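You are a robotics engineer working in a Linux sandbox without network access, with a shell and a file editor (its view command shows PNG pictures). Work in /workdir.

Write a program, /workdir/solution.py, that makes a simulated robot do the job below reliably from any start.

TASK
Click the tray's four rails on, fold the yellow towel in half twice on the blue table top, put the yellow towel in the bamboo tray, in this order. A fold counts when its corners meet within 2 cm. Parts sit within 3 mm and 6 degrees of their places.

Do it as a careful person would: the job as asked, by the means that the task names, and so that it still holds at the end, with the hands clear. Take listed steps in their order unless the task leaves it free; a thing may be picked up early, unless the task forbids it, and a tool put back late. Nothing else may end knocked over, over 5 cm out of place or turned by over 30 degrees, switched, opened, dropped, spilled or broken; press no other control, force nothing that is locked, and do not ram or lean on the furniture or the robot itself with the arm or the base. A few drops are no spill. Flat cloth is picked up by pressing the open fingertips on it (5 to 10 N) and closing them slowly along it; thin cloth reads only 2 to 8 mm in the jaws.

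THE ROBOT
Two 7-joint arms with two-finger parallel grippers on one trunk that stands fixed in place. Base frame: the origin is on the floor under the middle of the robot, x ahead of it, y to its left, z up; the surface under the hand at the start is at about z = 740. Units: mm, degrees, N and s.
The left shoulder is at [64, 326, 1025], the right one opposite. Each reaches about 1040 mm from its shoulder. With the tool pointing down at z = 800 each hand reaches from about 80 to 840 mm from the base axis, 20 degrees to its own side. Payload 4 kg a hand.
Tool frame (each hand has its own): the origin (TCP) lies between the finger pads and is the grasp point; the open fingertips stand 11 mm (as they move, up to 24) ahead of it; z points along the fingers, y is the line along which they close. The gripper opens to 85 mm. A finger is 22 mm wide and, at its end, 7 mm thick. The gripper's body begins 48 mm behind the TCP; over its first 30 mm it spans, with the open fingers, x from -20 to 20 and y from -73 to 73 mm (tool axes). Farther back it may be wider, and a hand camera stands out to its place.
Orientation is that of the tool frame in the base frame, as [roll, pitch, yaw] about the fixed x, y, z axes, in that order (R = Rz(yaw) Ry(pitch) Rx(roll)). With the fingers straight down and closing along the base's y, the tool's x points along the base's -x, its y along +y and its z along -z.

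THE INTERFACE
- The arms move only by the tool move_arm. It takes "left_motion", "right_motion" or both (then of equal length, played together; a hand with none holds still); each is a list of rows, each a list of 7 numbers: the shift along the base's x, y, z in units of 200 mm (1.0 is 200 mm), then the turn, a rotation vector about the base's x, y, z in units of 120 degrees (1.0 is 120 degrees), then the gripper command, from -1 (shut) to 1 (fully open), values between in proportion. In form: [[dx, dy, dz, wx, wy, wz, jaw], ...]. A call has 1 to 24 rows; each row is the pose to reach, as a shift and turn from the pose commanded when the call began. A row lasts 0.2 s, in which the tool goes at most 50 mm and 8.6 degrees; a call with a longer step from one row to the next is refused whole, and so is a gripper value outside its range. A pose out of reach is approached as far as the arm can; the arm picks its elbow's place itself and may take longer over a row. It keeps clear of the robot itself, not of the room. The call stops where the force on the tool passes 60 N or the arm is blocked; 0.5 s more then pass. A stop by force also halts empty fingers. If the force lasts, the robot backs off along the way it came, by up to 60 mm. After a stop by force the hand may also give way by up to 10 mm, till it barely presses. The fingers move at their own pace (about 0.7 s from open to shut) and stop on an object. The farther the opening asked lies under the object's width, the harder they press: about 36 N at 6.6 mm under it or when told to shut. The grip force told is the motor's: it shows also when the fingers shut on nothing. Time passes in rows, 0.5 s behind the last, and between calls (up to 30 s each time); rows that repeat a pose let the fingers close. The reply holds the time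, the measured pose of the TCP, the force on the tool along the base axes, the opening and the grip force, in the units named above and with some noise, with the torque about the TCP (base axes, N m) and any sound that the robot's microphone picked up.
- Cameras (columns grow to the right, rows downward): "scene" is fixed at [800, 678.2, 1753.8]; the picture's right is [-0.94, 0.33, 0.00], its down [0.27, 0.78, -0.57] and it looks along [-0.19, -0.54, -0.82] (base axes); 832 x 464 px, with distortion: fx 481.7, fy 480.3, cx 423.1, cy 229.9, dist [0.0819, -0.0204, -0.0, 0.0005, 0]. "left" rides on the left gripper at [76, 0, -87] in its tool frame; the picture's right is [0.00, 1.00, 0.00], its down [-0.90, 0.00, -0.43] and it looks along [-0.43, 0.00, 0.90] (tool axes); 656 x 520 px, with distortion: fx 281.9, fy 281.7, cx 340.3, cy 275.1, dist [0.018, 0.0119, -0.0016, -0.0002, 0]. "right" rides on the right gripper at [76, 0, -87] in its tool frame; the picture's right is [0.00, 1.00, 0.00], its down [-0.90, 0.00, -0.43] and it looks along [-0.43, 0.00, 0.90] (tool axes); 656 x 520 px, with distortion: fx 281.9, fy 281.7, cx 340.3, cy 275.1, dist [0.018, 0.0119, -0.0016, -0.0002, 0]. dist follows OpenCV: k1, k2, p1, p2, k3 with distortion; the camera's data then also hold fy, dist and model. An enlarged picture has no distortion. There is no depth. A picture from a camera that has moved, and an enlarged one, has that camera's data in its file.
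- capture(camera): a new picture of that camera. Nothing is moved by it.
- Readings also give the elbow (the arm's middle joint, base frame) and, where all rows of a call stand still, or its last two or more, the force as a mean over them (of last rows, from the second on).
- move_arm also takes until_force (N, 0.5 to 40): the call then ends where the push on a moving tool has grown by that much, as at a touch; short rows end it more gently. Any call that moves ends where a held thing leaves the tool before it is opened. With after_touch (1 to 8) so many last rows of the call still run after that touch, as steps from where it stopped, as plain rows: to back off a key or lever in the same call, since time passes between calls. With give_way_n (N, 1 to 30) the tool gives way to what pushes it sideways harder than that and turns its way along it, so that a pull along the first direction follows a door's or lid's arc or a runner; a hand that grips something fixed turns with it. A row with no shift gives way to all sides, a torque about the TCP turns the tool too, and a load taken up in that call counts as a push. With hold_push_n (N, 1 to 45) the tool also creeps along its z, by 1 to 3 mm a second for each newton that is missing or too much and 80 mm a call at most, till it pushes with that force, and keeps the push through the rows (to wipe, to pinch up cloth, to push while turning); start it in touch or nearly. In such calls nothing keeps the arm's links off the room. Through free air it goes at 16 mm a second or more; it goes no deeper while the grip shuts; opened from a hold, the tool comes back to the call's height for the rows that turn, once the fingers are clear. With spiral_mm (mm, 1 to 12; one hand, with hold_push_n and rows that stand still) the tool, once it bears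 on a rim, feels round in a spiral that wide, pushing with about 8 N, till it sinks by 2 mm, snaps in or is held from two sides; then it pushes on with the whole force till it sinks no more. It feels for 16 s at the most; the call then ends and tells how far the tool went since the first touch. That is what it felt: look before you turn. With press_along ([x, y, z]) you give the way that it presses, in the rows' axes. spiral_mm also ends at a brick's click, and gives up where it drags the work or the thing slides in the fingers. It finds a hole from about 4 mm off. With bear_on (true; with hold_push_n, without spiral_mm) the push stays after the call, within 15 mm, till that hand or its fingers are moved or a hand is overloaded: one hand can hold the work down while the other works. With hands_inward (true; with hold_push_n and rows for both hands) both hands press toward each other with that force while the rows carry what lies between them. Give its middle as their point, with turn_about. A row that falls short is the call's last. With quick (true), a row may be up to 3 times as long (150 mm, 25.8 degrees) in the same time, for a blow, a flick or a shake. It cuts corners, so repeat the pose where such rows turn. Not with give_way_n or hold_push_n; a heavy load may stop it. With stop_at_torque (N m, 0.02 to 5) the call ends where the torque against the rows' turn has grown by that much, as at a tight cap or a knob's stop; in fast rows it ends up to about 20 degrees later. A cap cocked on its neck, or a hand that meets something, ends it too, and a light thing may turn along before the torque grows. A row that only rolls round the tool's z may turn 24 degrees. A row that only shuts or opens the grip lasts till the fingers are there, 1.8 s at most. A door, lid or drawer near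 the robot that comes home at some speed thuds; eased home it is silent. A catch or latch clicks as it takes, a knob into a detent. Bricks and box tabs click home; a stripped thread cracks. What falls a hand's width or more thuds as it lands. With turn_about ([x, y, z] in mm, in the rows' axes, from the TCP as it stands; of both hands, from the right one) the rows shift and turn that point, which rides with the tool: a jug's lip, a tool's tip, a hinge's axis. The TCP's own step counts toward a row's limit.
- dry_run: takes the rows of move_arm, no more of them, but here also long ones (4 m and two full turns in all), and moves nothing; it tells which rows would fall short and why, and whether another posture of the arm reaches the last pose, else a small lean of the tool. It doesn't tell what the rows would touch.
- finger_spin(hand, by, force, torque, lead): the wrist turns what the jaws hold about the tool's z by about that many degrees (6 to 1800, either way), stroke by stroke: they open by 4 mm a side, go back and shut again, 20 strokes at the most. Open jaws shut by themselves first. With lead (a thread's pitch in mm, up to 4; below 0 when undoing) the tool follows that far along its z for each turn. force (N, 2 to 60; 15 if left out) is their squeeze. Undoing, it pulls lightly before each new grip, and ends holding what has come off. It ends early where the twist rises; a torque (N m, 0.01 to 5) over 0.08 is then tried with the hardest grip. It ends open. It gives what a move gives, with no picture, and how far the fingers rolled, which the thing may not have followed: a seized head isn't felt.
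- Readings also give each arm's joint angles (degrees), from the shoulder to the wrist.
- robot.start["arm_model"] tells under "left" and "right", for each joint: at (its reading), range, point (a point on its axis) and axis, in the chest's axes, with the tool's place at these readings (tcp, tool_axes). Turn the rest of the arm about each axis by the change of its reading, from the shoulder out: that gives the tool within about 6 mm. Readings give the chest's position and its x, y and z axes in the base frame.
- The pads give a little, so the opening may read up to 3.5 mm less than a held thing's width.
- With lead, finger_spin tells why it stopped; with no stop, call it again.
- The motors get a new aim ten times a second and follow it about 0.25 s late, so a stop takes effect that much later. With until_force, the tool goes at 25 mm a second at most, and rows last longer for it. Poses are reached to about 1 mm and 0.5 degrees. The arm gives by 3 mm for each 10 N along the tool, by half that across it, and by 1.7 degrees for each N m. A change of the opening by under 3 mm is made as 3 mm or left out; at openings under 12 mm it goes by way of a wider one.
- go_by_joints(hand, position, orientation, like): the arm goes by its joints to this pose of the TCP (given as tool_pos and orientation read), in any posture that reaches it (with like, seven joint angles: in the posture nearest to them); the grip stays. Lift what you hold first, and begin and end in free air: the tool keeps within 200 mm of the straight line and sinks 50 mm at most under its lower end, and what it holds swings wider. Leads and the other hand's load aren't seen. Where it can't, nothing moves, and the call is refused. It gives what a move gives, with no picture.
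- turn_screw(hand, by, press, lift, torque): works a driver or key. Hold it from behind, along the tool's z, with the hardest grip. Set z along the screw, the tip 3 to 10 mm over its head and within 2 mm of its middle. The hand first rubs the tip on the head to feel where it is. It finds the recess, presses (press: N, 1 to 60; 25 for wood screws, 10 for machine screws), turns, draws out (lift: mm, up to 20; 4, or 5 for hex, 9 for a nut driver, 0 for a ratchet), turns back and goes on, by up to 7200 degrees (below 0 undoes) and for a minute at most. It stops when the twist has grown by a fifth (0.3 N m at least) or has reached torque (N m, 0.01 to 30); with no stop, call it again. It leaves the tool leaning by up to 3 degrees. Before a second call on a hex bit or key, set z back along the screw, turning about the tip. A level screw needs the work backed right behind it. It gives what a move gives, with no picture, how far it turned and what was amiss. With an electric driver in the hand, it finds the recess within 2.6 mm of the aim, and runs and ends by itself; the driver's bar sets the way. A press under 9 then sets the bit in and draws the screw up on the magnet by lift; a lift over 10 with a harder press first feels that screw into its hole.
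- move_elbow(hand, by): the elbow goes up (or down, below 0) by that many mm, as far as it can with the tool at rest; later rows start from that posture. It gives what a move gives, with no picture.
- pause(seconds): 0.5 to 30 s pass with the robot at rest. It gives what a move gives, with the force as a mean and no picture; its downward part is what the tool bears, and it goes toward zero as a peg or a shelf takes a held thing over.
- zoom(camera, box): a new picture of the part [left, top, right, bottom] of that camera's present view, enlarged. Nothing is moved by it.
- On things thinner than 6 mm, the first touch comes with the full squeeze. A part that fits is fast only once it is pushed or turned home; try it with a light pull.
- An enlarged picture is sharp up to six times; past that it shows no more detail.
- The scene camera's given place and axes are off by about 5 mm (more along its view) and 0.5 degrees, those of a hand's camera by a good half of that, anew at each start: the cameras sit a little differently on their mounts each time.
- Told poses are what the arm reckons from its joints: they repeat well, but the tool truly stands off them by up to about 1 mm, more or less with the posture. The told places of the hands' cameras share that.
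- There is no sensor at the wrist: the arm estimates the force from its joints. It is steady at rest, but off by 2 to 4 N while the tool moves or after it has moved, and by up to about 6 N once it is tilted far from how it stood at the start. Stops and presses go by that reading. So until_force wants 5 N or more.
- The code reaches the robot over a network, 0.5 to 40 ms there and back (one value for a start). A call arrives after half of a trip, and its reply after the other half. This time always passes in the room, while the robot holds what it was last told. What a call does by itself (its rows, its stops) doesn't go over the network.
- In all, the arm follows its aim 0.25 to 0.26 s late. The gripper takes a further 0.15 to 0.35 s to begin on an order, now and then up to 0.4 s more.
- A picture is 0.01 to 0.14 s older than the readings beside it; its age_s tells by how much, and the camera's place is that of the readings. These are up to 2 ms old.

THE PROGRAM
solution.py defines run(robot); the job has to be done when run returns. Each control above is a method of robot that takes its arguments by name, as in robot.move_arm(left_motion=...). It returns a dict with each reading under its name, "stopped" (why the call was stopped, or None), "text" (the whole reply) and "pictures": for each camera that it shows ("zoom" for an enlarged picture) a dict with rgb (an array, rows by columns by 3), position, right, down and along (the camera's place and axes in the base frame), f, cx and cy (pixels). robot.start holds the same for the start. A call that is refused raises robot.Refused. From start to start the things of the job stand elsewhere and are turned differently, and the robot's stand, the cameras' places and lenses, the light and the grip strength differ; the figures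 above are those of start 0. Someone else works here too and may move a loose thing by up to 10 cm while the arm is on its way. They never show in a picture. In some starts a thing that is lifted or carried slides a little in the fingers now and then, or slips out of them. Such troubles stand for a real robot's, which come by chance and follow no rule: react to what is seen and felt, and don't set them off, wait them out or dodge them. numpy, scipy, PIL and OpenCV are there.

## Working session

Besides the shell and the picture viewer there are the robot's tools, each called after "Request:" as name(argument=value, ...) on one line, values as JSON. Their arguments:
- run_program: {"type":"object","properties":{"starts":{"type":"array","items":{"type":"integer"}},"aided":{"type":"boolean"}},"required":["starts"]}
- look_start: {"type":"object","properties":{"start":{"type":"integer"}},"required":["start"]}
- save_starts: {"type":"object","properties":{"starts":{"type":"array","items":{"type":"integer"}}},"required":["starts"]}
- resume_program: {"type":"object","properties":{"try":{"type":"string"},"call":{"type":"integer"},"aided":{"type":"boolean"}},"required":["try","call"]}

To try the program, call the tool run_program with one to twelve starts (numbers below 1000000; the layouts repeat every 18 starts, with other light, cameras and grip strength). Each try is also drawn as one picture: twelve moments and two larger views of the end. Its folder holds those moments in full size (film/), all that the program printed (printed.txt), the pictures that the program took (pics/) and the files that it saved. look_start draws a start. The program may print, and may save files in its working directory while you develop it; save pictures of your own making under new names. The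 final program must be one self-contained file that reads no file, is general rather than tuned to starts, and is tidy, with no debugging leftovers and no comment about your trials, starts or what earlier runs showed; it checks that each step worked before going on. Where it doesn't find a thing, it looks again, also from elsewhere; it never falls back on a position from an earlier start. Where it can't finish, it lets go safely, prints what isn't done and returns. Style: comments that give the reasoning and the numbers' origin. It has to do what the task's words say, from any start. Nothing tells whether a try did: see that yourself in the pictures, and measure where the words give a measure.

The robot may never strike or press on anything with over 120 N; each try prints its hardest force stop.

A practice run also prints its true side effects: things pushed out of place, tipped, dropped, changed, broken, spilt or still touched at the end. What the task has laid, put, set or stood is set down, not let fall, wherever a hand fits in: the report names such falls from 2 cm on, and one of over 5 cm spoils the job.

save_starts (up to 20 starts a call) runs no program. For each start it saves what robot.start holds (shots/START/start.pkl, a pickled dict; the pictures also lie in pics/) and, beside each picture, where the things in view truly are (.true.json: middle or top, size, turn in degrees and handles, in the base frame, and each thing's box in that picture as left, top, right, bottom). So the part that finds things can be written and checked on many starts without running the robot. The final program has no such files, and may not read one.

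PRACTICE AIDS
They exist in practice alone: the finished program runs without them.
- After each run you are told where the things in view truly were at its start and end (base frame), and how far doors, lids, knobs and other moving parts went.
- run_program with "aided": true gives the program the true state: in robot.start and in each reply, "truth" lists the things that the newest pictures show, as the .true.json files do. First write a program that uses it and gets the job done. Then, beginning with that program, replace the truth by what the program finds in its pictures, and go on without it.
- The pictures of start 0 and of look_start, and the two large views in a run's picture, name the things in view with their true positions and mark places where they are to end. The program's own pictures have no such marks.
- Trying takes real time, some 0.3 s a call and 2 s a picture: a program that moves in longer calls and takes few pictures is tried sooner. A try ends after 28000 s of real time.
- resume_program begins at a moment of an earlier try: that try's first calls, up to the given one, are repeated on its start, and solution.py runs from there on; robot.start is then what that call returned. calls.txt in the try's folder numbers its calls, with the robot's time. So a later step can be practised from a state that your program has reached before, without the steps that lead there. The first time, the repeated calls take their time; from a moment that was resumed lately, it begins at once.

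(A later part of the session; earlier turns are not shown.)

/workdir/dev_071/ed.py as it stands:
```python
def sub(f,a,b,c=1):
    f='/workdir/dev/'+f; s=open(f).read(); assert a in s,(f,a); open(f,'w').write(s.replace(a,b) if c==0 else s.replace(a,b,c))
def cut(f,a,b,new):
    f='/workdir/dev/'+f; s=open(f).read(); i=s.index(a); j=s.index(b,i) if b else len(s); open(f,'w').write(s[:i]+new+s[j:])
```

```bash
cd /workdir/dev; cat lib.py; cat dbg.py; cat cx.py
```

```text
from collections import namedtuple

import cv2
import numpy as np
from scipy import ndimage
from scipy.optimize import least_squares
from scipy.spatial.transform import Rotation

HANDS = ("left", "right")
OTHER = {"left": "right", "right": "left"}
SIDE = {"left": 1.0, "right": -1.0}
SHOULDER = {"left": np.array([64.0, 326.0, 1025.0]), "right": np.array([64.0, -326.0, 1025.0])}
UPPER_ARM, FOREARM, WRIST = 421.0, 314.0, 310.0     # from the arm model; WRIST ends at the TCP
REACH = 712.0                               # shoulder to wrist: 735 with a straight elbow, less a margin
TIP = 24.0                                  # nearly shut fingertips stand this far ahead of the TCP
CAMERA = np.array([76.0, 0.0, -87.0])       # a hand camera's place in the tool frame
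GAZE = np.array([-0.125, 0.0, 0.992])       # halfway between the picture's top and the fingertips
TABLE_Z = 740.0
TABLE_HALF = np.array([314.0, 487.0])       # of the blue top, along x and y
UP, DOWN = np.array([0.0, 0.0, 1.0]), [0.0, 0.0, -1.0]


class Mishap(Exception):
    """A step went wrong in a way that a new look and another try may mend."""


class Stuck(Exception):
    """A step can't be done; the text says why."""


def unit(v):
    v = np.asarray(v, float)
    return v / max(np.linalg.norm(v), 1e-9)


def way(deg):
    return np.array([np.cos(np.radians(deg)), np.sin(np.radians(deg))])


def angle(v):
    return float(np.degrees(np.arctan2(v[1], v[0])))


def wrap(deg, period=360.0):
    return (deg + period / 2) % period - period / 2


def across(v):
    return np.array([-v[1], v[0]])


def at(xy, z):
    return np.array([xy[0], xy[1], z], float)


def dist(a, b):
    return float(np.linalg.norm(np.asarray(a, float) - np.asarray(b, float)))


def ramp(value, low, high):
    return np.clip((value - low) / (high - low), 0, 1)


def grid(centre, heading, half, z, cell):
    """Points of a level rectangle; rows run along heading, columns to its left."""
    u = np.arange(-half[0], half[0] + cell / 2, cell)[:, None, None]
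    v = np.arange(-half[1], half[1] + cell / 2, cell)[None, :, None]
    return at(centre, z) + u * at(way(heading), 0) + v * at(across(way(heading)), 0)


def disc(radius):
    return cv2.getStructuringElement(cv2.MORPH_ELLIPSE, (2 * int(round(radius)) + 1,) * 2)


def largest_patch(mask):
    labels, count = ndimage.label(mask)
    return labels == 1 + np.bincount(labels.ravel())[1:].argmax() if count else mask


# ---------------------------------------------------------------- poses

def pose(point, heading, lean=(0.0, 0.0), opening=85.0):
    """A hand's state as [x, y, z, heading, lean x, lean y, opening].

    heading is the compass direction of the tool's x (the camera's side) with the fingers
    down; it is never wrapped, so that paths keep off the wrist's stop at about +-180.
    lean then tips the fingers toward that level direction by its length in degrees."""
    return np.array([*point, heading, *lean, opening], float)


def swing(lean):
    return Rotation.from_rotvec([lean[1], -lean[0], 0.0], degrees=True).as_matrix()


def axes(q):
    c, s = way(q[3])
    return swing(q[4:6]) @ np.array([[c, s, 0.0], [s, -c, 0.0], [0.0, 0.0, -1.0]])


def changed(q, point=None, heading=None, lean=None, opening=None, shift=(0, 0, 0)):
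    return pose((q[:3] if point is None else np.asarray(point, float)) + shift,
                q[3] if heading is None else heading, q[4:6] if lean is None else lean,
                q[6] if opening is None else opening)


def tip_of(q):
    return q[:3] + TIP * axes(q)[:, 2]


def tip_pose(tip, heading, lean=(0.0, 0.0), opening=85.0):
    """The pose that has the shut fingertips at that point."""
    q = pose(tip, heading, lean, opening)
    q[:3] -= TIP * axes(q)[:, 2]
    return q


def finger_pose(q, toward):
    """Shift a pose so that one open finger's tip stands where the shut tips would, and the other
    finger beside it in that level direction. The tips draw back by 13 mm as the jaws open fully."""
    _, y, z = axes(q).T
    return changed(q, shift=np.sign(y[:2] @ toward) * y * q[6] / 2 + 13 * (q[6] / 85) ** 2 * z)


def in_reach(hand, q):
    """Whether the arm, elbow up, gets there without straightening or bending the wrist to its stop (117)."""
    z = axes(q)[:, 2]
    line = q[:3] - WRIST * z - SHOULDER[hand]
    span = np.linalg.norm(line)
    if not 300 < span <= REACH:
        return False
    line /= span
    at_wrist = np.arccos((span ** 2 + FOREARM ** 2 - UPPER_ARM ** 2) / (2 * span * FOREARM))
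    forearm = line * np.cos(at_wrist) - unit(UP - line[2] * line) * np.sin(at_wrist)
    return forearm @ z > np.cos(np.radians(107))


def outward(hand, point):
    return angle(np.asarray(point[:2]) - SHOULDER[hand][:2])


def heading_near(hand, point, heading, period=360.0):
    """The same heading, counted from the middle of the wrist's range (camera outward)."""
    middle = outward(hand, point)
    return middle + wrap(heading - middle, period)


def reaching(hand, tip, heading, lean=(0.0, 0.0), opening=85.0):
    """Fingertips at tip, leaning away from the shoulder by as little as the reach demands."""
    for extra in range(0, 90, 2):
        q = tip_pose(tip, heading, lean + extra * way(outward(hand, tip)), opening)
        if in_reach(hand, q):
            return q
    return tip_pose(tip, heading, lean, opening)


def viewing(hand, point, heading, distance):
    """The pose that has point in the middle of what the hand's camera sees past the open fingers."""
    for lean in range(0, 60, 2):
        q = pose(point, heading, lean * way(outward(hand, point)))
        q[:3] -= axes(q) @ (CAMERA + distance * GAZE)
        if in_reach(hand, q):
            break
    return q


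def aside(hand, busy=(0.0, 0.0)):
    """Where an idle hand waits, clear of the busy one and of its camera's view."""
    return pose((400.0, SIDE[hand] * np.clip(SIDE[hand] * busy[1] + 320, 400, 640), 1020.0), 0.0)


# ---------------------------------------------------------------- pictures

class View:
    """A hand camera's picture, freed of distortion, with its colours measured against the blue top.

    red is log(R/G) and yellow is log(G/B), each less the top's own value, so that neither shade nor
    colour cast matters. Measured (red, yellow): top (0, 0), rail (0.45, 0.3), tray (0.4, 0.52),
    towel (0.45, 0.9 and more), the towel's stripes (0.25, 0.3)."""

    def __init__(self, picture, mount, opening, tint=None):
        self.K = np.array([[picture["f"], 0, picture["cx"]],
                           [0, picture.get("fy", picture["f"]), picture["cy"]], [0, 0, 1.0]])
        self.told = (np.array(picture["position"], float),
                     np.array([picture["right"], picture["down"], picture["along"]], float))
        self.correct(mount)
        rows, cols = picture["rgb"].shape[:2]
        u, v = cv2.initUndistortRectifyMap(self.K, np.array(picture.get("dist", np.zeros(5)), float),
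                                           None, self.K, (cols, rows), cv2.CV_32FC1)
        rgb = cv2.remap(picture["rgb"].astype(np.float32), u, v, cv2.INTER_LINEAR, None, cv2.BORDER_REPLICATE)
        self.log = np.log(cv2.GaussianBlur(rgb, (0, 0), 0.6) + 12.0)
        # The fingertips begin 0.10 to 0.16 below the optical axis, the knuckles 0.33 below it.
        side, low = np.abs(u - self.K[0, 2]) / self.K[0, 0], (v - self.K[1, 2]) / self.K[1, 1]
        gap, tips = opening / 255.0, 0.08 + 0.06 * opening / 85.0
        fingers = (low > tips) & (side > gap - 0.04) & (side < gap + 0.16 + 1.2 * (low - tips))
        self.seen = (u > 1) & (u < cols - 2) & (v > 1) & (v < rows - 2) & ~fingers & (low < 0.30)
        chroma = self.log[..., :2] - self.log[..., 1:]
        if tint is None:        # the top is the one large bluish thing in a first, wide view
            tint = chroma[self.seen][np.argsort(chroma[self.seen].sum(1))[self.seen.sum() // 8]]
        like_top = self.seen & (np.abs(chroma - tint).max(2) < 0.1)
        self.tint = np.median(chroma[like_top], axis=0) if like_top.sum() > 5000 else tint
        self.red, self.yellow = np.moveaxis(chroma - self.tint, 2, 0)
        self.blue = self.seen & (np.abs(self.red) < 0.14) & (np.abs(self.yellow) < 0.2)
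        self.dyed = self.seen & (self.yellow - self.red > 0.4) & (self.yellow > 0.7)

    def correct(self, mount):
        """mount: how far the camera truly sits off its told place (mm) and axes (degrees)."""
        place, R = self.told
        self.place = place + mount[:3] @ R
        self.R = Rotation.from_rotvec(mount[3:], degrees=True).as_matrix() @ R

    def pixels(self, points):
        c = (np.asarray(points, float) - self.place) @ self.R.T @ self.K.T
        return np.clip(c[..., :2] / np.maximum(c[..., 2:], 1e-3), -5000, 5000)

    def on_level(self, pixels, z):
        rays = np.column_stack([pixels, np.ones(len(pixels))]) @ np.linalg.inv(self.K).T @ self.R
        return self.place + rays * ((z - self.place[2]) / rays[:, 2])[:, None]

    def sample(self, points, image):
        """The image's values at a 2-d array of points; 0 outside the picture."""
        uv = self.pixels(points).astype(np.float32)
        return cv2.remap(image.astype(np.float32), uv[..., 0], uv[..., 1], cv2.INTER_LINEAR)

    def shows(self, points):
        return self.sample(points, self.seen) > 0.99

    def region(self, outline):
        """The pixels within a convex outline of points in space."""
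        mask = np.zeros(self.seen.shape, np.uint8)
        ahead = outline[(outline - self.place) @ self.R[2] > 30]
        if len(ahead):
            cv2.fillConvexPoly(mask, cv2.convexHull(np.round(self.pixels(ahead)).astype(np.int32)), 1)
        return mask > 0

    def edges(self, points, normals, span):
        """For each point of an expected outline: how far out (mm) the colour changes most."""
        steps = np.linspace(-span, span, 41)
        line = points[:, None] + steps[None, :, None] * normals[:, None]
        profile = ndimage.gaussian_filter1d(self.sample(line, self.log), 1.0, axis=1)
        slope = np.linalg.norm(np.gradient(profile, steps, axis=1), axis=2)
        k = np.clip(slope.argmax(1), 1, len(steps) - 2)
        a, b, c = (slope[np.arange(len(k)), k + i] for i in (-1, 0, 1))
        between = np.clip(0.5 * (a - c) / np.minimum(a - 2 * b + c, -1e-6), -1, 1)
        return steps[k] + between * (steps[1] - steps[0])


# ---------------------------------------------------------------- the robot at its table

class Bench:
    """The arms and their cameras, with what is known of the table and the tray."""

    def __init__(self, robot):
        self.robot = robot
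        self.q = {h: pose((0, 0, 0), -180.0 * SIDE[h]) for h in HANDS}
        self.mount = {h: np.zeros(6) for h in HANDS}
        self.tint = {h: None for h in HANDS}
        self.table = None           # middle of the blue top
        self.overview = []
        self.tray = None            # x, y and the heading of its length
        self.filled = set()         # sides of the tray that have their rail
        self.clicks = 0
        self.towel = None           # where to look for the towel first
        self.take(robot.start)

    def take(self, reply):
        """Rows are relative, so each call starts from the pose that was last measured."""
        self.reply = reply
        self.clicks += "snap" in str(reply.get("heard"))
        for h in HANDS:
            R = Rotation.from_euler("xyz", reply[h + "_orientation"], degrees=True).as_matrix()
            lean = unit(R[:2, 2]) * np.degrees(np.arccos(np.clip(-R[2, 2], -1, 1)))
            heading = angle((swing(lean).T @ R)[:2, 0])
            old = self.q[h]
            self.q[h] = pose(reply[h + "_tool_pos"], old[3] + wrap(heading - old[3]), lean, old[6])

    def width(self, hand):
        return self.reply[hand + "_grip_width"]

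    def rows(self, hand, states):
        start = self.q[hand]
        return [[*((q[:3] - start[:3]) / 200.0),
                 *(Rotation.from_matrix(axes(q) @ axes(start).T).as_rotvec(degrees=True) / 120.0),
                 float(np.clip(q[6] / 42.5 - 1, -1, 1))] for q in states]

    def move(self, step=42.0, turn=7.5, rest=0, **goals):
        """Go through one pose or a list of poses for each hand named, in rows of at most step mm and
        turn degrees; other keywords go to move_arm. Tells whether a touch that was asked for ended it."""
        paths = {h: np.atleast_2d(goals.pop(h)) for h in HANDS if h in goals}
        states = {h: [] for h in paths}
        last = {h: self.q[h] for h in paths}
        for k in range(len(next(iter(paths.values())))):
            gaps = [paths[h][k] - last[h] for h in paths]
            n = int(np.ceil(max(max(np.linalg.norm(g[:3]) / step, np.linalg.norm(g[3:6]) / turn, 1)
                                for g in gaps)))
            for h, gap in zip(paths, gaps):
                states[h] += [last[h] + gap * (i + 1) / n for i in range(n)]
                last[h] = paths[h][k]
        for h in paths:
            states[h] += [last[h]] * rest
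        total = len(states[h])
        size = int(np.ceil(total / np.ceil(total / 20)))
        for i in range(0, total, size):
            part = {h: states[h][i:i + size] for h in paths}
            try:
                reply = self.robot.move_arm(**{h + "_motion": self.rows(h, part[h]) for h in paths}, **goals)
            except self.robot.Refused as refusal:
                raise Mishap(f"a move was refused: {refusal}")
            for h in paths:
                self.q[h] = part[h][-1].copy()
            self.take(reply)
            if reply["stopped"] and "as much as was asked" in reply["stopped"]:
                return True
            if reply["stopped"] and "spiral_mm" not in goals:
                raise Mishap(reply["stopped"].split(";")[0])
            if "out of reach" in reply["text"]:
                raise Mishap("a pose was out of reach")
        return False

    def can_do(self, stations):
        """Whether the arms would get through these poses, one for each hand named at each station."""
        try:
            reply = self.robot.dry_run(**{h + "_motion": self.rows(h, [s[h] for s in stations]) for h in stations[0]})
        except self.robot.Refused:
            return False
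        return reply["text"].startswith("every row is in reach")

    def reset_posture(self, hand, q):
        """Go to q with the shoulder bent forward and the elbow up: all joints are mid-range there."""
        side, bearing = SIDE[hand], outward(hand, q)
        like = [-side * bearing, 25, 0, 85, 0, 70, -side * (q[3] - bearing)]
        try:
            reply = self.robot.go_by_joints(
                hand=hand, position=q[:3].tolist(), like=[float(a) for a in like],
                orientation=Rotation.from_matrix(axes(q)).as_euler("xyz", degrees=True).tolist())
        except self.robot.Refused:      # the posture stays as it is, which mostly does as well
            self.move(**{hand: changed(q, opening=self.q[hand][6])})
            return
        self.q[hand] = changed(q, opening=self.q[hand][6])
        self.take(reply)

    def part(self):
        """Of two hands that stand one behind the other, the nearer has its wrist under the other's
        elbow and can't rise. So it draws aside at the height it has."""
        if self.q["left"][1] - self.q["right"][1] < 160:
            for hand in sorted(HANDS, key=lambda h: self.q[h][0]):
                q, y = self.q[hand], np.clip(self.q[OTHER[hand]][1] + 250 * SIDE[hand], -300, 300)
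                goal = {hand: reaching(hand, (tip_of(q)[0], y, tip_of(q)[2]), q[3], opening=q[6])}
                if SIDE[hand] * (y - q[1]) > 100 and self.can_do([goal]):
                    return self.move(**goal)

    def go_empty(self, drift=60, **goals):
        """Move empty hands high over the table. Near the shoulder the arm's first and third joints
        drift apart, until the elbow sinks or a joint meets its stop: that is set right here."""
        def in_turn():      # who goes toward its own side goes first
            for hand in sorted(goals, key=lambda h: SIDE[h] * (self.q[h][1] - goals[h][1])):
                self.go_empty(drift, **{hand: goals[hand]})

        self.part()
        if len(goals) == 2 and self.q["left"][1] - self.q["right"][1] < 160:
            return in_turn()
        for hand in goals:
            joints = self.reply[hand + "_joint angles"]
            if abs(joints[2]) > drift or joints[3] < 0:
                self.lift(hand, 950)
                self.reset_posture(hand, pose((520.0, 300.0 * SIDE[hand], 1000.0), 0.0))
        # Arms that move together make way for each other with their elbows, but may meet on the way.
        if len(goals) == 2 and not self.can_do([goals]):
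            return in_turn()
        self.move(**goals)

    def grip(self, hand, opening):
        self.move(**{hand: changed(self.q[hand], opening=opening)})

    def lift(self, hand, z):
        """Straight up to z at least, leaning only if the reach demands it."""
        q = self.q[hand]
        if q[2] < z:
            self.move(**{hand: reaching(hand, tip_of(q) + (z - q[2]) * UP, q[3], q[4:6], q[6])})

    def look(self, hand):
        picture = self.robot.capture(camera=hand)["pictures"][hand]
        view = View(picture, self.mount[hand], self.width(hand), self.tint[hand])
        self.tint[hand] = view.tint
        return view

    def look_at(self, hand, xy, distance, heading=0.0):
        """A picture of that place on the table, with the other hand out of the way."""
        goal = viewing(hand, at(xy, TABLE_Z), heading, distance)
        self.go_empty(**{OTHER[hand]: aside(OTHER[hand], goal), hand: goal})
        return self.look(hand)

    def look_over(self):
        """Two pictures, the left hand's and the right hand's, that together show all within reach."""
        self.go_empty(**{h: viewing(h, at(self.table + [-70, 240 * SIDE[h]], TABLE_Z), 0, 530) for h in HANDS})
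        self.overview = [self.look(hand) for hand in HANDS]
        return self.overview

    def inside(self, xy):
        """How far xy lies within the edges of the blue top."""
        return (TABLE_HALF - np.abs(np.asarray(xy)[..., :2] - self.table)).min(-1)


def find_table(views):
    """The middle of the top's rectangle that takes in the most blue and the least else."""
    cell = 4.0
    level = grid((620.0, 0.0), 0, (700, 900), TABLE_Z, cell)
    votes = sum(v.sample(level, 2.0 * largest_patch(v.blue) - v.seen) for v in views)
    score = ndimage.uniform_filter(votes, 2 * (TABLE_HALF // cell) + 1, mode="constant")
    return level[np.unravel_index(score.argmax(), score.shape)][:2]


# ---- development only
import time as _time, pickle as _pickle, json as _json, functools as _ft, traceback as _tb
_LOG = open('log.txt', 'w'); _B=[None]; _N=[0]; _TRUTH=[[]]
def log(*a):
    with np.printoptions(precision=1, suppress=True, linewidth=250, floatmode='maxprec'):
        t=_B[0].reply['time_s'] if _B[0] is not None and hasattr(_B[0],'reply') else 0
        print(f'[{_N[0]} {t:.0f}s]',*[_fmt(x) for x in a], file=_LOG, flush=True)
def _fmt(x):
    if isinstance(x,(float,np.floating)): return f'{x:.2f}' if abs(x)<10 else f'{x:.1f}'
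    if isinstance(x,(tuple,list)): return '('+' '.join(str(_fmt(y)) for y in x)+')'
    if isinstance(x,np.ndarray) and x.size>24: return f'<{x.shape}>'
    if isinstance(x,(View,Bench)): return ''
    return x
print_=print
def print(*a,**k):
    if 'file' not in k: log('PRINT',*a)
    print_(*a,**k)
def truth(name,r=None):
    return [t for t in (_TRUTH[0] if r is None else r.get('truth', [])) if name in t['name'] and 'centre' in t]
class _Robot:
    def __init__(s,r): s.r=r; s.start=r.start; s.Refused=r.Refused
    def __getattr__(s,n):
        f=getattr(s.r,n)
        def g(**k):
            _N[0]+=1; r=f(**k)
            if n in('capture','zoom'): _TRUTH[0]=r.get('truth',[])
            elif n!='dry_run':
                st=r.get('stopped')
                print_(_N[0],n,round(r['time_s']),*[np.round(r[h+k]).astype(int).tolist() for h in HANDS for k in('_tool_pos','_joint angles','_elbow')],file=_J,flush=True)
                if n=='go_by_joints' and _N[0]>2: log('  reset',k['hand'])
                if (st and 'as much as was asked' not in st) or r.get('heard'): log('  STOP' if st else '  heard',(st or '').replace('; the commanded pose is now the measured one','')[:200],r.get('heard'))
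                if 'out of reach' in r['text']: log('  REACH',[l for l in r['text'].split('\n') if 'out of reach' in l or 'joint angles' in l],_B[0].q)
            return r
        return g
_init=Bench.__init__
def _i(self,robot): _B[0]=self; _init(self,_Robot(robot))
Bench.__init__=_i
def trace(*names,after=None):
    for n in names:
        def mk(n,f):
            def g(*a,**k):
                if after is None: log('>',n,*a[1:])
                r=f(*a,**k)
                if after is not None: log('<',n,r,*after(r,*a))
                return r
            return g
        globals()[n]=mk(n,globals()[n])
def brief(A,h,tag=''):
    log('  ',tag,h,A.q[h],'w',A.width(h),'F',np.array(A.reply[h+'_ft_force']))
def joints(A): log('    joints',np.round(A.reply['left_joint angles']),np.round(A.reply['right_joint angles']))
def _near(name,p):
    T=truth(name)
    if not T: return None
    t=min(T,key=lambda t:dist(t['centre'][:2],p[:2])); return (np.array(t['centre']),t['yaw'],t['tilt'])
trace('move_rail','hand_over','seat_rail','drag_tray','set_down')
trace('measure_rail',after=lambda r,b,h,g:[h,'true',r and _near('rail',r.middle)])
trace('calibrate_on_tray',after=lambda r,b,h:[b.tray,b.mount[h][:3],10*b.mount[h][3:],'true',_near('bamboo',b.tray),'table',b.table])
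trace('rail_in_hand',after=lambda r,v,q,l:['true',(lambda t:t and ((t[0][:2]-q[:2])@way(q[3]),(t[0][:2]-q[:2])@across(way(q[3])),q[2]-t[0][2],t[2]))(_near('rail',q)),'tray',_B[0].tray,_near('bamboo',q)])
trace('check_rails',after=lambda r,b:[b.filled])
_J=open('joints.txt','w')
def zoom(bench,point,mm=120):
    p=bench.robot.capture(camera='scene')['pictures']['scene']
    R=np.array([p['right'],p['down'],p['along']]); c=R@(np.array(point,float)-p['position'])
    u,v=p['cx']+p['f']*c[0]/c[2],p['cy']+p['f']*c[1]/c[2]; r=mm*p['f']/c[2]
    return bench.robot.zoom(camera='scene',box=[int(u-r),int(v-r*.7),int(u+r),int(v+r*.7)])


def boot(robot,state=None,n='',hl=0,hr=0):
    A=Bench(robot)
    if state:
        d=_pickle.load(open(f'/workdir/runs/{state}/state{n}.pkl','rb')); q=d.pop('q'); vars(A).update(d)
        hl,hr=q['left'][3],q['right'][3]
    for h,hd in zip(HANDS,(hl,hr)):
        A.q[h][3]=hd+wrap(A.q[h][3]-hd); A.q[h][6]=A.width(h) if A.width(h)>14 else 0
    return A
def keep(A):
    for f in('state.pkl',f'state{_N[0]}.pkl'): _pickle.dump({k:v for k,v in vars(A).items() if k not in('robot','reply','overview')},open(f,'wb'))
def tc(tag=''):
    t=truth('towel')
    if not t: log(tag,'towel unseen'); return None
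    t=t[0]; c=np.array(t['own_corners']); D=np.linalg.norm(c[:,None]-c,axis=2).round().astype(int)
    log(tag,str(c.astype(int).tolist()).replace(', ',','),[D[0,1],D[1,2],D[2,3],D[3,0],D[0,2],D[1,3]],t['lies_open'],int(t['top_z']))
    return c
def tw(A,tag='',cam='scene'):
    A.robot.capture(camera=cam); return tc(tag)
def W(A,tag): log('  ',tag,'w',A.width('left'),A.width('right'),'tips',tip_of(A.q['left']),tip_of(A.q['right']))
def draw(C,size=330):
    v=C.view; L=grid(C.middle,180,(size*.8,size),742,1.4); im=np.clip(v.sample(L,np.exp(v.log)-12),0,255).astype(np.uint8).copy()
    px=lambda p:tuple(int(x) for x in ((L[0,0,:2]-p)/1.4)[::-1])
    for k in np.flatnonzero(C.pointed): cv2.putText(im,f'{C.pointed[k]:.1f}',px(C.outline[k]),0,.4,(255,255,255),1)
    for t in truth('towel'):
        for i,c in enumerate(t['own_corners']): cv2.circle(im,px(np.array(c[:2])),3,(255,0,0),1)
    if C.shape(0).faults.max()<30: cv2.polylines(im,[np.array([px(p) for p in C.shape(0).corners])],True,(0,255,255),1)
    cv2.putText(im,f'{C.area:.2f}',(4,34),0,.45,(255,255,255),1)
    cv2.imwrite(f'c{_N[0]:03d}.png',im[...,::-1])
_see=see_towel
def see_towel(A,*a):
    C=_see(A,*a); draw(C); keep(A); tc(f'see {C.area:.2f}'); return C
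trace('unroll',after=lambda r,b,c,s,k:['side',k,s.faults,s.lengths])
_fmt0=_fmt
def _fmt(x): return '' if isinstance(x,Cloth) else _fmt0(x)
def TC(A):
    A.robot.capture(camera='scene'); t=truth('towel')
    return np.array(t[0]['own_corners']) if t else np.zeros((4,3))
def show(A,tag):
    c=TC(A); D=np.linalg.norm(c[:,None]-c,axis=2).round().astype(int); t=truth('towel')
    log(tag,str((c-[0,0,740]).round().astype(int).tolist()).replace(', ',','),[D[0,1],D[1,2],D[2,3],D[3,0],D[0,2],D[1,3]],'w',A.width('left'),A.width('right'),'tips',str([(tip_of(A.q[h])-[0,0,740]).round().astype(int).tolist() for h in HANDS]).replace(', ',','),'top',t and int(t[0]['top_z']-740)); return c
def dbg_corners(A,C): log('   corners',list(C.values()))
def dbg_seen(A,g,s): log('   guess',g,'seen',s); show(A,'  under')
def dbg_mark(A,t,pics=1):
    if VERB[0] or t!='open': show(A,'  '+t)
    if PICS and pics:
        for h in HANDS: A.robot.capture(camera=h)
PICS=0
def dbg_trial(A,p,L): log('TRIAL',p,'crease',L); show(A,'  at C')
_carry=carry
def carry(b,st,step=18.):
    _carry(b,st,step)
    if VERB[0] and (len(st)>1 or VERB[0]>1): show(b,'  carried')
VERB=[1]
_pe=pinch_edge
def pinch_edge(b,*a):
    r=_pe(b,*a); show(b,'  pinched'); log('   corners',list(r.values())); return r
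```

```bash
cd /workdir/dev; (echo "exec(open('/workdir/dev/ed.py').read())"; sed -n '74,$p' /tmp/e.py | sed "1s/dbg.py/cx.py/") > /tmp/e2.py; python3 /tmp/e2.py; cat towel.py towelwork.py
```

```text
# ---------------------------------------------------------------- seeing the towel

TOWEL = np.array([450.0, 313.0])    # length and width, measured flat
CELL = 2.0


class Shape(namedtuple("Shape", "corners faults")):
    """A quadrilateral. Side k runs from corner k to the next; its fault is how far the outline strays from it."""

    def side(self, k):
        return self.corners[k % 4], self.corners[(k + 1) % 4]

    def side_middle(self, k):
        return np.mean(self.side(k), axis=0)

    @property
    def size(self):
        """From side 2 to side 0, and from side 3 to side 1."""
        return np.array([dist(self.side_middle(k), self.side_middle(k + 2)) for k in (0, 1)])

    @property
    def lengths(self):
        return np.array([dist(*self.side(k)) for k in range(4)])

    @property
    def skew(self):
        """The difference of the diagonals."""
        return abs(dist(*self.corners[::2]) - dist(*self.corners[1::2]))


def tray_box(tray):
    return np.array([at(tray[:2] + u * way(tray[2]) * TRAY_HALF[0] + v * across(way(tray[2])) * TRAY_HALF[1], z)
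                     for u in (-1, 1) for v in (-1, 1) for z in (TABLE_Z, RAIL_TOP)])


def fourfold(image):
    """Edge directions as complex numbers that are alike for edges at right angles."""
    g = ndimage.gaussian_filter(image, 0.8, order=(1, 0)) + 1j * ndimage.gaussian_filter(image, 0.8, order=(0, 1))
    return g ** 4 / (np.abs(g) ** 2 + 1e-9)


class Cloth:
    """The towel from above, on a map of the top whose rows run along x and whose columns run along y."""

    def __init__(self, bench, view, z=TABLE_Z + 2):
        level = grid(bench.table, 0, TABLE_HALF + 60, z, CELL)
        self.view, self.xy = view, level[..., :2]
        red, self.yellow, seen = view.sample(level, view.red), view.sample(level, view.yellow), view.shows(level)
        dyed = view.sample(level, view.dyed) > 0.5
        # On the blue, all that is reddish is towel. Before wood or the floor only its dye tells it.
        on_blue = seen & (bench.inside(level) > 5) & (view.sample(level, view.region(tray_box(bench.tray))) == 0)
        mask = ndimage.binary_closing(ndimage.binary_opening(dyed, disc(1)), disc(5)) | (on_blue & (red > 0.2))
        labels, count = ndimage.label(ndimage.binary_opening(mask, disc(1)))
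        self.mask = ndimage.binary_fill_holes(labels == 1 + np.bincount(labels[dyed], minlength=count + 2)[1:].argmax())
        self.area = self.mask.sum() * CELL ** 2 / TOWEL.prod()      # as a share of the flat towel's
        if self.area < 0.05:
            raise Mishap("the towel is not in the picture")
        self.middle = self.xy[self.mask].mean(0)
        self.whole = seen[ndimage.binary_dilation(self.mask, disc(2))].all()
        self.weave = fourfold(self.yellow) * ndimage.binary_erosion(self.mask, disc(2))
        contour = max(cv2.findContours(self.mask.astype(np.uint8), cv2.RETR_EXTERNAL, cv2.CHAIN_APPROX_NONE)[0], key=len)
        cells = tuple(contour[:, 0, ::-1].T)
        self.outline = self.xy[cells]
        # The share of a disc round a point of the outline that is cloth: a quarter at a corner, half on a hem.
        share = cv2.filter2D(self.mask.astype(np.float32), -1, disc(20) / disc(20).sum())[cells]
        share += np.linspace(0, 1e-4, len(share))       # no ties
        self.pointed = ramp(-share, -0.40, -0.27) * (share == ndimage.minimum_filter1d(share, 41, mode="wrap"))

    def inner(self, k):
        """A point well on the cloth behind point k of the outline."""
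        return self.xy[self.mask & (np.linalg.norm(self.xy - self.outline[k], axis=2) < 42)].mean(0)

    def has_moved(self, view):
        """Whether that picture shows blue top well within the outline, or dye well outside it."""
        level = np.dstack([self.xy, np.full(self.mask.shape, TABLE_Z + 2)])
        depth = CELL * (ndimage.distance_transform_edt(self.mask) - ndimage.distance_transform_edt(~self.mask))
        blue, dyed = view.sample(level, view.blue) > 0.9, view.sample(level, view.dyed) > 0.9
        # What stands up from the top seems to lie farther out, the more so the lower the camera is.
        margin = 10 if self.shape(0).faults.max() < 8 and self.area > 0.4 else 70
        return (blue & (depth > margin / 3 + 3)).sum() + (dyed & (depth < -margin)).sum() > 150

    def shape(self, toward):
        """The four straight sides that the outline keeps to most. Side 0 faces along the plaid, about
        toward that heading; the others follow to the left. Cloth shears, so each side may be askew."""
        heading = toward + wrap(np.degrees(np.angle(self.weave.sum())) / 4 - toward, 90)
        lines = []
        for k in range(4):
            normals = way(heading + 90 * k + np.arange(-12.0, 12.1))
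            out = self.outline @ normals
            levels = out.max(0) - np.arange(0.0, 36.0)[:, None]
            votes = (np.abs(out[:, None] - levels) < 2.5).sum(0)
            i, j = np.unravel_index(votes.argmax(), votes.shape)
            on = self.outline[np.abs(out[:, j] - levels[i, j]) < 4]
            normal = np.linalg.eigh(np.cov(on.T) + 100 * np.eye(2) - 100 * np.outer(normals[:, j], normals[:, j]))[1][:, 0]
            normal *= np.sign(normal @ normals[:, j])
            lines.append([*normal, on.mean(0) @ normal + CELL / 2])
        lines = np.array(lines)
        corners = np.array([np.linalg.solve(lines[[k - 1, k], :2], lines[[k - 1, k], 2]) for k in range(4)])
        gaps = [np.linalg.norm(np.linspace(a, b, 60)[:, None] - self.outline, axis=2).min(1).max()
                for a, b in zip(corners, np.roll(corners, -1, 0))]
        return Shape(corners, np.maximum(gaps, (self.outline @ lines[:, :2].T - lines[:, 2]).max(0)))


# ---------------------------------------------------------------- handling cloth

def tray_gap(bench, xy):
    """How far xy lies from the tray's outline."""
    local = (np.asarray(xy) - bench.tray[:2]) @ np.array([way(bench.tray[2]), across(way(bench.tray[2]))]).T
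    return np.linalg.norm(np.maximum(np.abs(local) - TRAY_HALF, 0), axis=-1)


def near_x(bench):
    """How near to the robot cloth may lie."""
    return max(bench.table[0] - TABLE_HALF[0] + 25, 390.0)


def free_y(bench, width, wanted):
    """The y nearest to wanted at which cloth of that width lies clear of the tray and of the top's left edge."""
    return min(max(wanted, tray_box(bench.tray)[:, 1].max() + width / 2 + 30),
               bench.table[1] + TABLE_HALF[1] - width / 2 - 40)


def see_towel(bench, distance=420.0):
    """The whole towel in one picture of the right hand's camera, which is the calibrated one."""
    xy = bench.table - [50, 0] if bench.towel is None else bench.towel
    for shift in (None, (-60, 120), (-60, -200), (80, 0), (-120, 260)):
        if shift:
            xy, distance = bench.table + shift, 540.0
        for _ in range(3):
            view = bench.look_at("right", xy, distance)
            update_tray(bench, view)
            try:
                cloth = Cloth(bench, view)
            except Mishap:
                break
            bench.towel = cloth.middle
            if cloth.whole and dist(cloth.middle, xy) < 100:
                return cloth
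            xy, distance = cloth.middle, min(distance + 70 * (not cloth.whole), 560.0)
    raise Stuck("the towel was not found")


def hover(bench, poses, height=110.0):
    """Bring the hands named over these poses, with the other one out of the way."""
    bench.go_empty(30, **{h: changed(poses[h], shift=height * UP) if h in poses else aside(h) for h in HANDS})


def press_on(bench, cloth, poses, force):
    """Set the fingertips on the cloth, after a last look that it still lies as it did."""
    hover(bench, poses)
    if cloth.has_moved(bench.look(max(poses))):
        raise Mishap("the towel has been moved")
    bench.move(**poses)
    bench.move(**{h: bench.q[h] for h in poses}, rest=6, hold_push_n=force, press_along=DOWN)


def carry(bench, stations, step=18.0):
    """Take the held cloth through these poses of the hands, and make sure that it is still held."""
    bench.move(**{h: [s[h] for s in stations] for h in stations[0]}, step=step)
    if min(bench.width(h) for h in stations[0]) < 0.7:
        raise Mishap("the cloth slipped from the fingers")


def let_go(bench):
    """Open the hands and draw them back. One that is blocked by the other gets a second turn."""
    for hand in 2 * HANDS:
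        try:
            if bench.q[hand][6] < 30:
                bench.grip(hand, 50)
            q = bench.q[hand]
            if q[2] < CARRY_Z:
                bench.move(**{hand: reaching(hand, tip_of(q) + [0, 15 * SIDE[hand], CARRY_Z + 40 - q[2]], q[3], q[4:6], q[6])})
        except Mishap:
            pass


# ---------------------------------------------------------------- spreading the towel

CORNERS = np.array([(1, -1), (1, 1), (-1, 1), (-1, -1)])      # by the signs of x and y


def plan_stroke(bench, tracks, heading=None, opening=0.0, twist=0.0):
    """For one or two tracks of the fingertips: the poses of the hands that can follow them, or None.
    The hands turn by twist on the way."""
    if len(tracks) == 2:        # the left hand rather takes what lies left, or farther out
        tracks = sorted(tracks, key=lambda t: -np.mean(t, axis=0)[:2] @ way(55))
        choices = [dict(zip(HANDS, order)) for order in (tracks, tracks[::-1])]
    else:
        choices = [{h: tracks[0]} for h in sorted(HANDS, key=lambda h: dist(SHOULDER[h], np.mean(tracks[0], axis=0)))]
    for choice in choices:
        line = (choice["left"][0] - choice["right"][0])[:2] if len(choice) == 2 else np.array([0.0, 200.0])
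        turn = angle(line) - 90 if heading is None else heading
        # Side by side the hands need 150 mm; for less they lean apart.
        lean = max(0.0, 150 - np.linalg.norm(line)) / 4 * unit(line)
        plan = {h: [reaching(h, tip, heading_near(h, track[0], turn, 180) + by, -SIDE[h] * lean, opening)
                    for tip, by in zip(track, np.linspace(0, twist, len(track)))] for h, track in choice.items()}
        over = {h: changed(plan[h][0], shift=(0, 0, 110)) if h in plan else aside(h) for h in HANDS}
        if bench.can_do([over] + [{**over, **{h: plan[h][i] for h in plan}} for i in range(len(tracks[0]))]):
            return plan
    return None


def end_stroke(bench, plan):
    bench.move(**{h: changed(plan[h][-1], shift=80 * UP) for h in plan})
    bench.part()
    bench.move(**{h: changed(bench.q[h], opening=85) for h in plan})


def slide(bench, cloth, plan):
    """Press shut fingertips on the cloth with 7 N and slide them along. A pinch near a corner would
    curl it for good; a fingertip just slips once the cloth is taut."""
    press_on(bench, cloth, {h: plan[h][0] for h in plan}, 7)
    bench.move(**{h: [changed(q, shift=(bench.q[h][2] - plan[h][0][2]) * UP) for q in plan[h][1:]] for h in plan},
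               step=12, hold_push_n=7, press_along=DOWN)
    end_stroke(bench, plan)


def handle(bench, cloth, corner):
    """Where to press on the cloth to draw out that corner (signs of x and y), and how surely it is one."""
    out = (cloth.outline - cloth.middle) * corner
    merit = out.sum(1) / 280 + cloth.pointed
    merit[(out.min(1) < 0) | (tray_gap(bench, cloth.outline) < 40) | (bench.inside(cloth.outline) < 10)] = -1
    k = merit.argmax()
    return cloth.outline[k] + 16 * unit(cloth.inner(k) - cloth.outline[k]), max(cloth.pointed[k], 0.3) * (merit[k] > 0)


def draw_out(bench, cloth, size, drawn):
    """Slide the two corners that gain most by it to where the flat towel has them. drawn counts, for each
    corner, how much it has been drawn lately: one that did not follow must not be tried for ever."""
    half = size / 2
    centre = np.array([near_x(bench) + half[0], free_y(bench, size[1], 30)])
    starts, sure = map(np.array, zip(*(handle(bench, cloth, corner) for corner in CORNERS)))
    goals = centre + CORNERS * (half - 12)
    strokes = []
    for picks in ([0, 1], [1, 2], [2, 3], [3, 0], [0, 2], [1, 3], [0], [1], [2], [3]):
        if sure[picks].min() == 0 or (len(picks) == 2 and dist(*starts[picks]) < 70):
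            continue
        # Cloth can't be pushed. So the hands part first, and then go on only along the line between them.
        shift = np.zeros(2)
        for k in picks:
            shift = np.where((starts[k] - goals[k] - shift) * CORNERS[k] > 0, starts[k] - goals[k], shift)
        ends = goals[picks] + shift * (CORNERS[picks].sum(0) != 0)
        gain = sure[picks] ** 2 / (1 + drawn[picks]) @ np.minimum(np.linalg.norm(ends - starts[picks], axis=1) + 5, 120)
        # A pull along a diagonal shears the weave.
        gain *= 0.6 if picks in ([0, 2], [1, 3]) else 1
        strokes.append((gain, picks, [[starts[k], goals[k] + shift, end] for k, end in zip(picks, ends)]))
    for _, picks, tracks in sorted(strokes, key=lambda stroke: -stroke[0]):
        plan = plan_stroke(bench, [[at(xy, TABLE_Z + 8) for xy in track] for track in tracks])
        if plan:
            drawn /= 2
            drawn[picks] += 1
            slide(bench, cloth, plan)
            bench.towel = (centre + cloth.middle) / 2
            return
    raise Mishap("no corner of the towel can be reached")


def unroll(bench, cloth, shape, k):
    """Slide that side of the cloth inward: a flap folded under it clings to the table and rolls out."""
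    a, b = shape.side(k)
    inward, along = unit(shape.side_middle(k + 2) - shape.side_middle(k)), unit(b - a)
    # The flaps that are left at this stage are up to 50 mm deep, and take twice that to roll out.
    for spots in ((-110, 110), (0,)):
        plan = plan_stroke(bench, [[at((a + b) / 2 + s * along + depth * inward, TABLE_Z + 8) for depth in (70, 190)]
                                   for s in spots])
        if plan:
            return slide(bench, cloth, plan)


def shake_out(bench, cloth, shape, k, span):
    """Pinch the cloth 80 mm behind that side and lift it clear, so that every flap falls open. Then lay
    it down trailing: first the long part, whose full span is given, then the short one the other way."""
    a, b = shape.side(k)
    inward, along = unit(shape.side_middle(k + 2) - shape.side_middle(k)), unit(b - a)
    way_round = ((80, 8), (130, 0.4 * span), (span - 150, span - 70), (-10, 100), (70, 16))
    plan = plan_stroke(bench, [[at(end + depth * inward, TABLE_Z + high) for depth, high in way_round]
                               for end in (a + 45 * along, b - 45 * along)], angle(along), 50)
    if not plan:
        raise Mishap("the towel can't be reached with both hands")
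    press_on(bench, cloth, {h: plan[h][0] for h in HANDS}, 8)
    bench.move(**{h: [changed(bench.q[h], opening=w) for w in np.linspace(45, 0, 9)] for h in HANDS},
               rest=2, hold_push_n=8, press_along=DOWN)
    if min(bench.width(h) for h in HANDS) < 0.7:
        raise Mishap("the fingers missed the cloth")
    bench.move(**{h: [changed(q, opening=0) for q in plan[h][1:3]] for h in HANDS}, step=20, rest=5)
    bench.move(**{h: [changed(q, opening=0) for q in plan[h][3:]] for h in HANDS}, step=15)
    dbg_mark(bench, "shaken", 0)
    bench.move(**{h: plan[h][-1] for h in HANDS})
    end_stroke(bench, plan)


def hem_of(shape):
    """The ends of the short side by which the towel is taken, for the left hand and for the right."""
    return shape.side(1 if shape.size[0] < shape.size[1] else 2)


def spread(bench):
    """Work the towel until it lies open and within reach. Ripples do no harm, for it is hung up next; flaps do."""
    drawn, areas, lifts = np.zeros(4), [], 0        # areas: before each stroke since the towel was last lifted
    for stroke in range(24):
        try:
            cloth = see_towel(bench)
            shape = cloth.shape(0)
            size = TOWEL if shape.size[0] > 380 else TOWEL[::-1]
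            short = np.tile(size[::-1], 2) - shape.lengths
            # The cloth bends over about 25 mm, so no flap is smaller; a stubborn towel is allowed more by and by.
            allowed = 9 + max(stroke - 12, 0) / 2
            tucked = shape.faults.max() > allowed or short.max() > allowed + 6
            placed = all(in_reach(h, pose(at(corner + 28 * unit(cloth.middle - corner), 820), 0))
                         and bench.inside(corner) > 12 for h, corner in zip(HANDS, hem_of(shape)))
            if not tucked and shape.skew < 25 and placed:
                return cloth, shape
            patience = 1 if cloth.area > 0.8 else 4
            if tucked and len(areas) >= patience and cloth.area < areas[-patience] + 0.08:
                drawn[:], areas, lifts = 0, [], lifts + 1
                if P.get('slide_first') and lifts == 1 and cloth.area > 0.8:
                    unroll(bench, cloth, shape, np.argmax(shape.faults + np.maximum(np.roll(short, 1), np.roll(short, -1)) / 2))
                else:
                    k = 2 if (short[1::2].max() > short[::2].max()) != (lifts % 3 == 0) else 1
                    shake_out(bench, cloth, shape, k, size[k % 2])
            else:
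                areas.append(cloth.area)
                draw_out(bench, cloth, size, drawn)
        except Mishap as mishap:
            print("Trying again, because", mishap)
            let_go(bench)
    raise Stuck("the towel would not lie flat")
```

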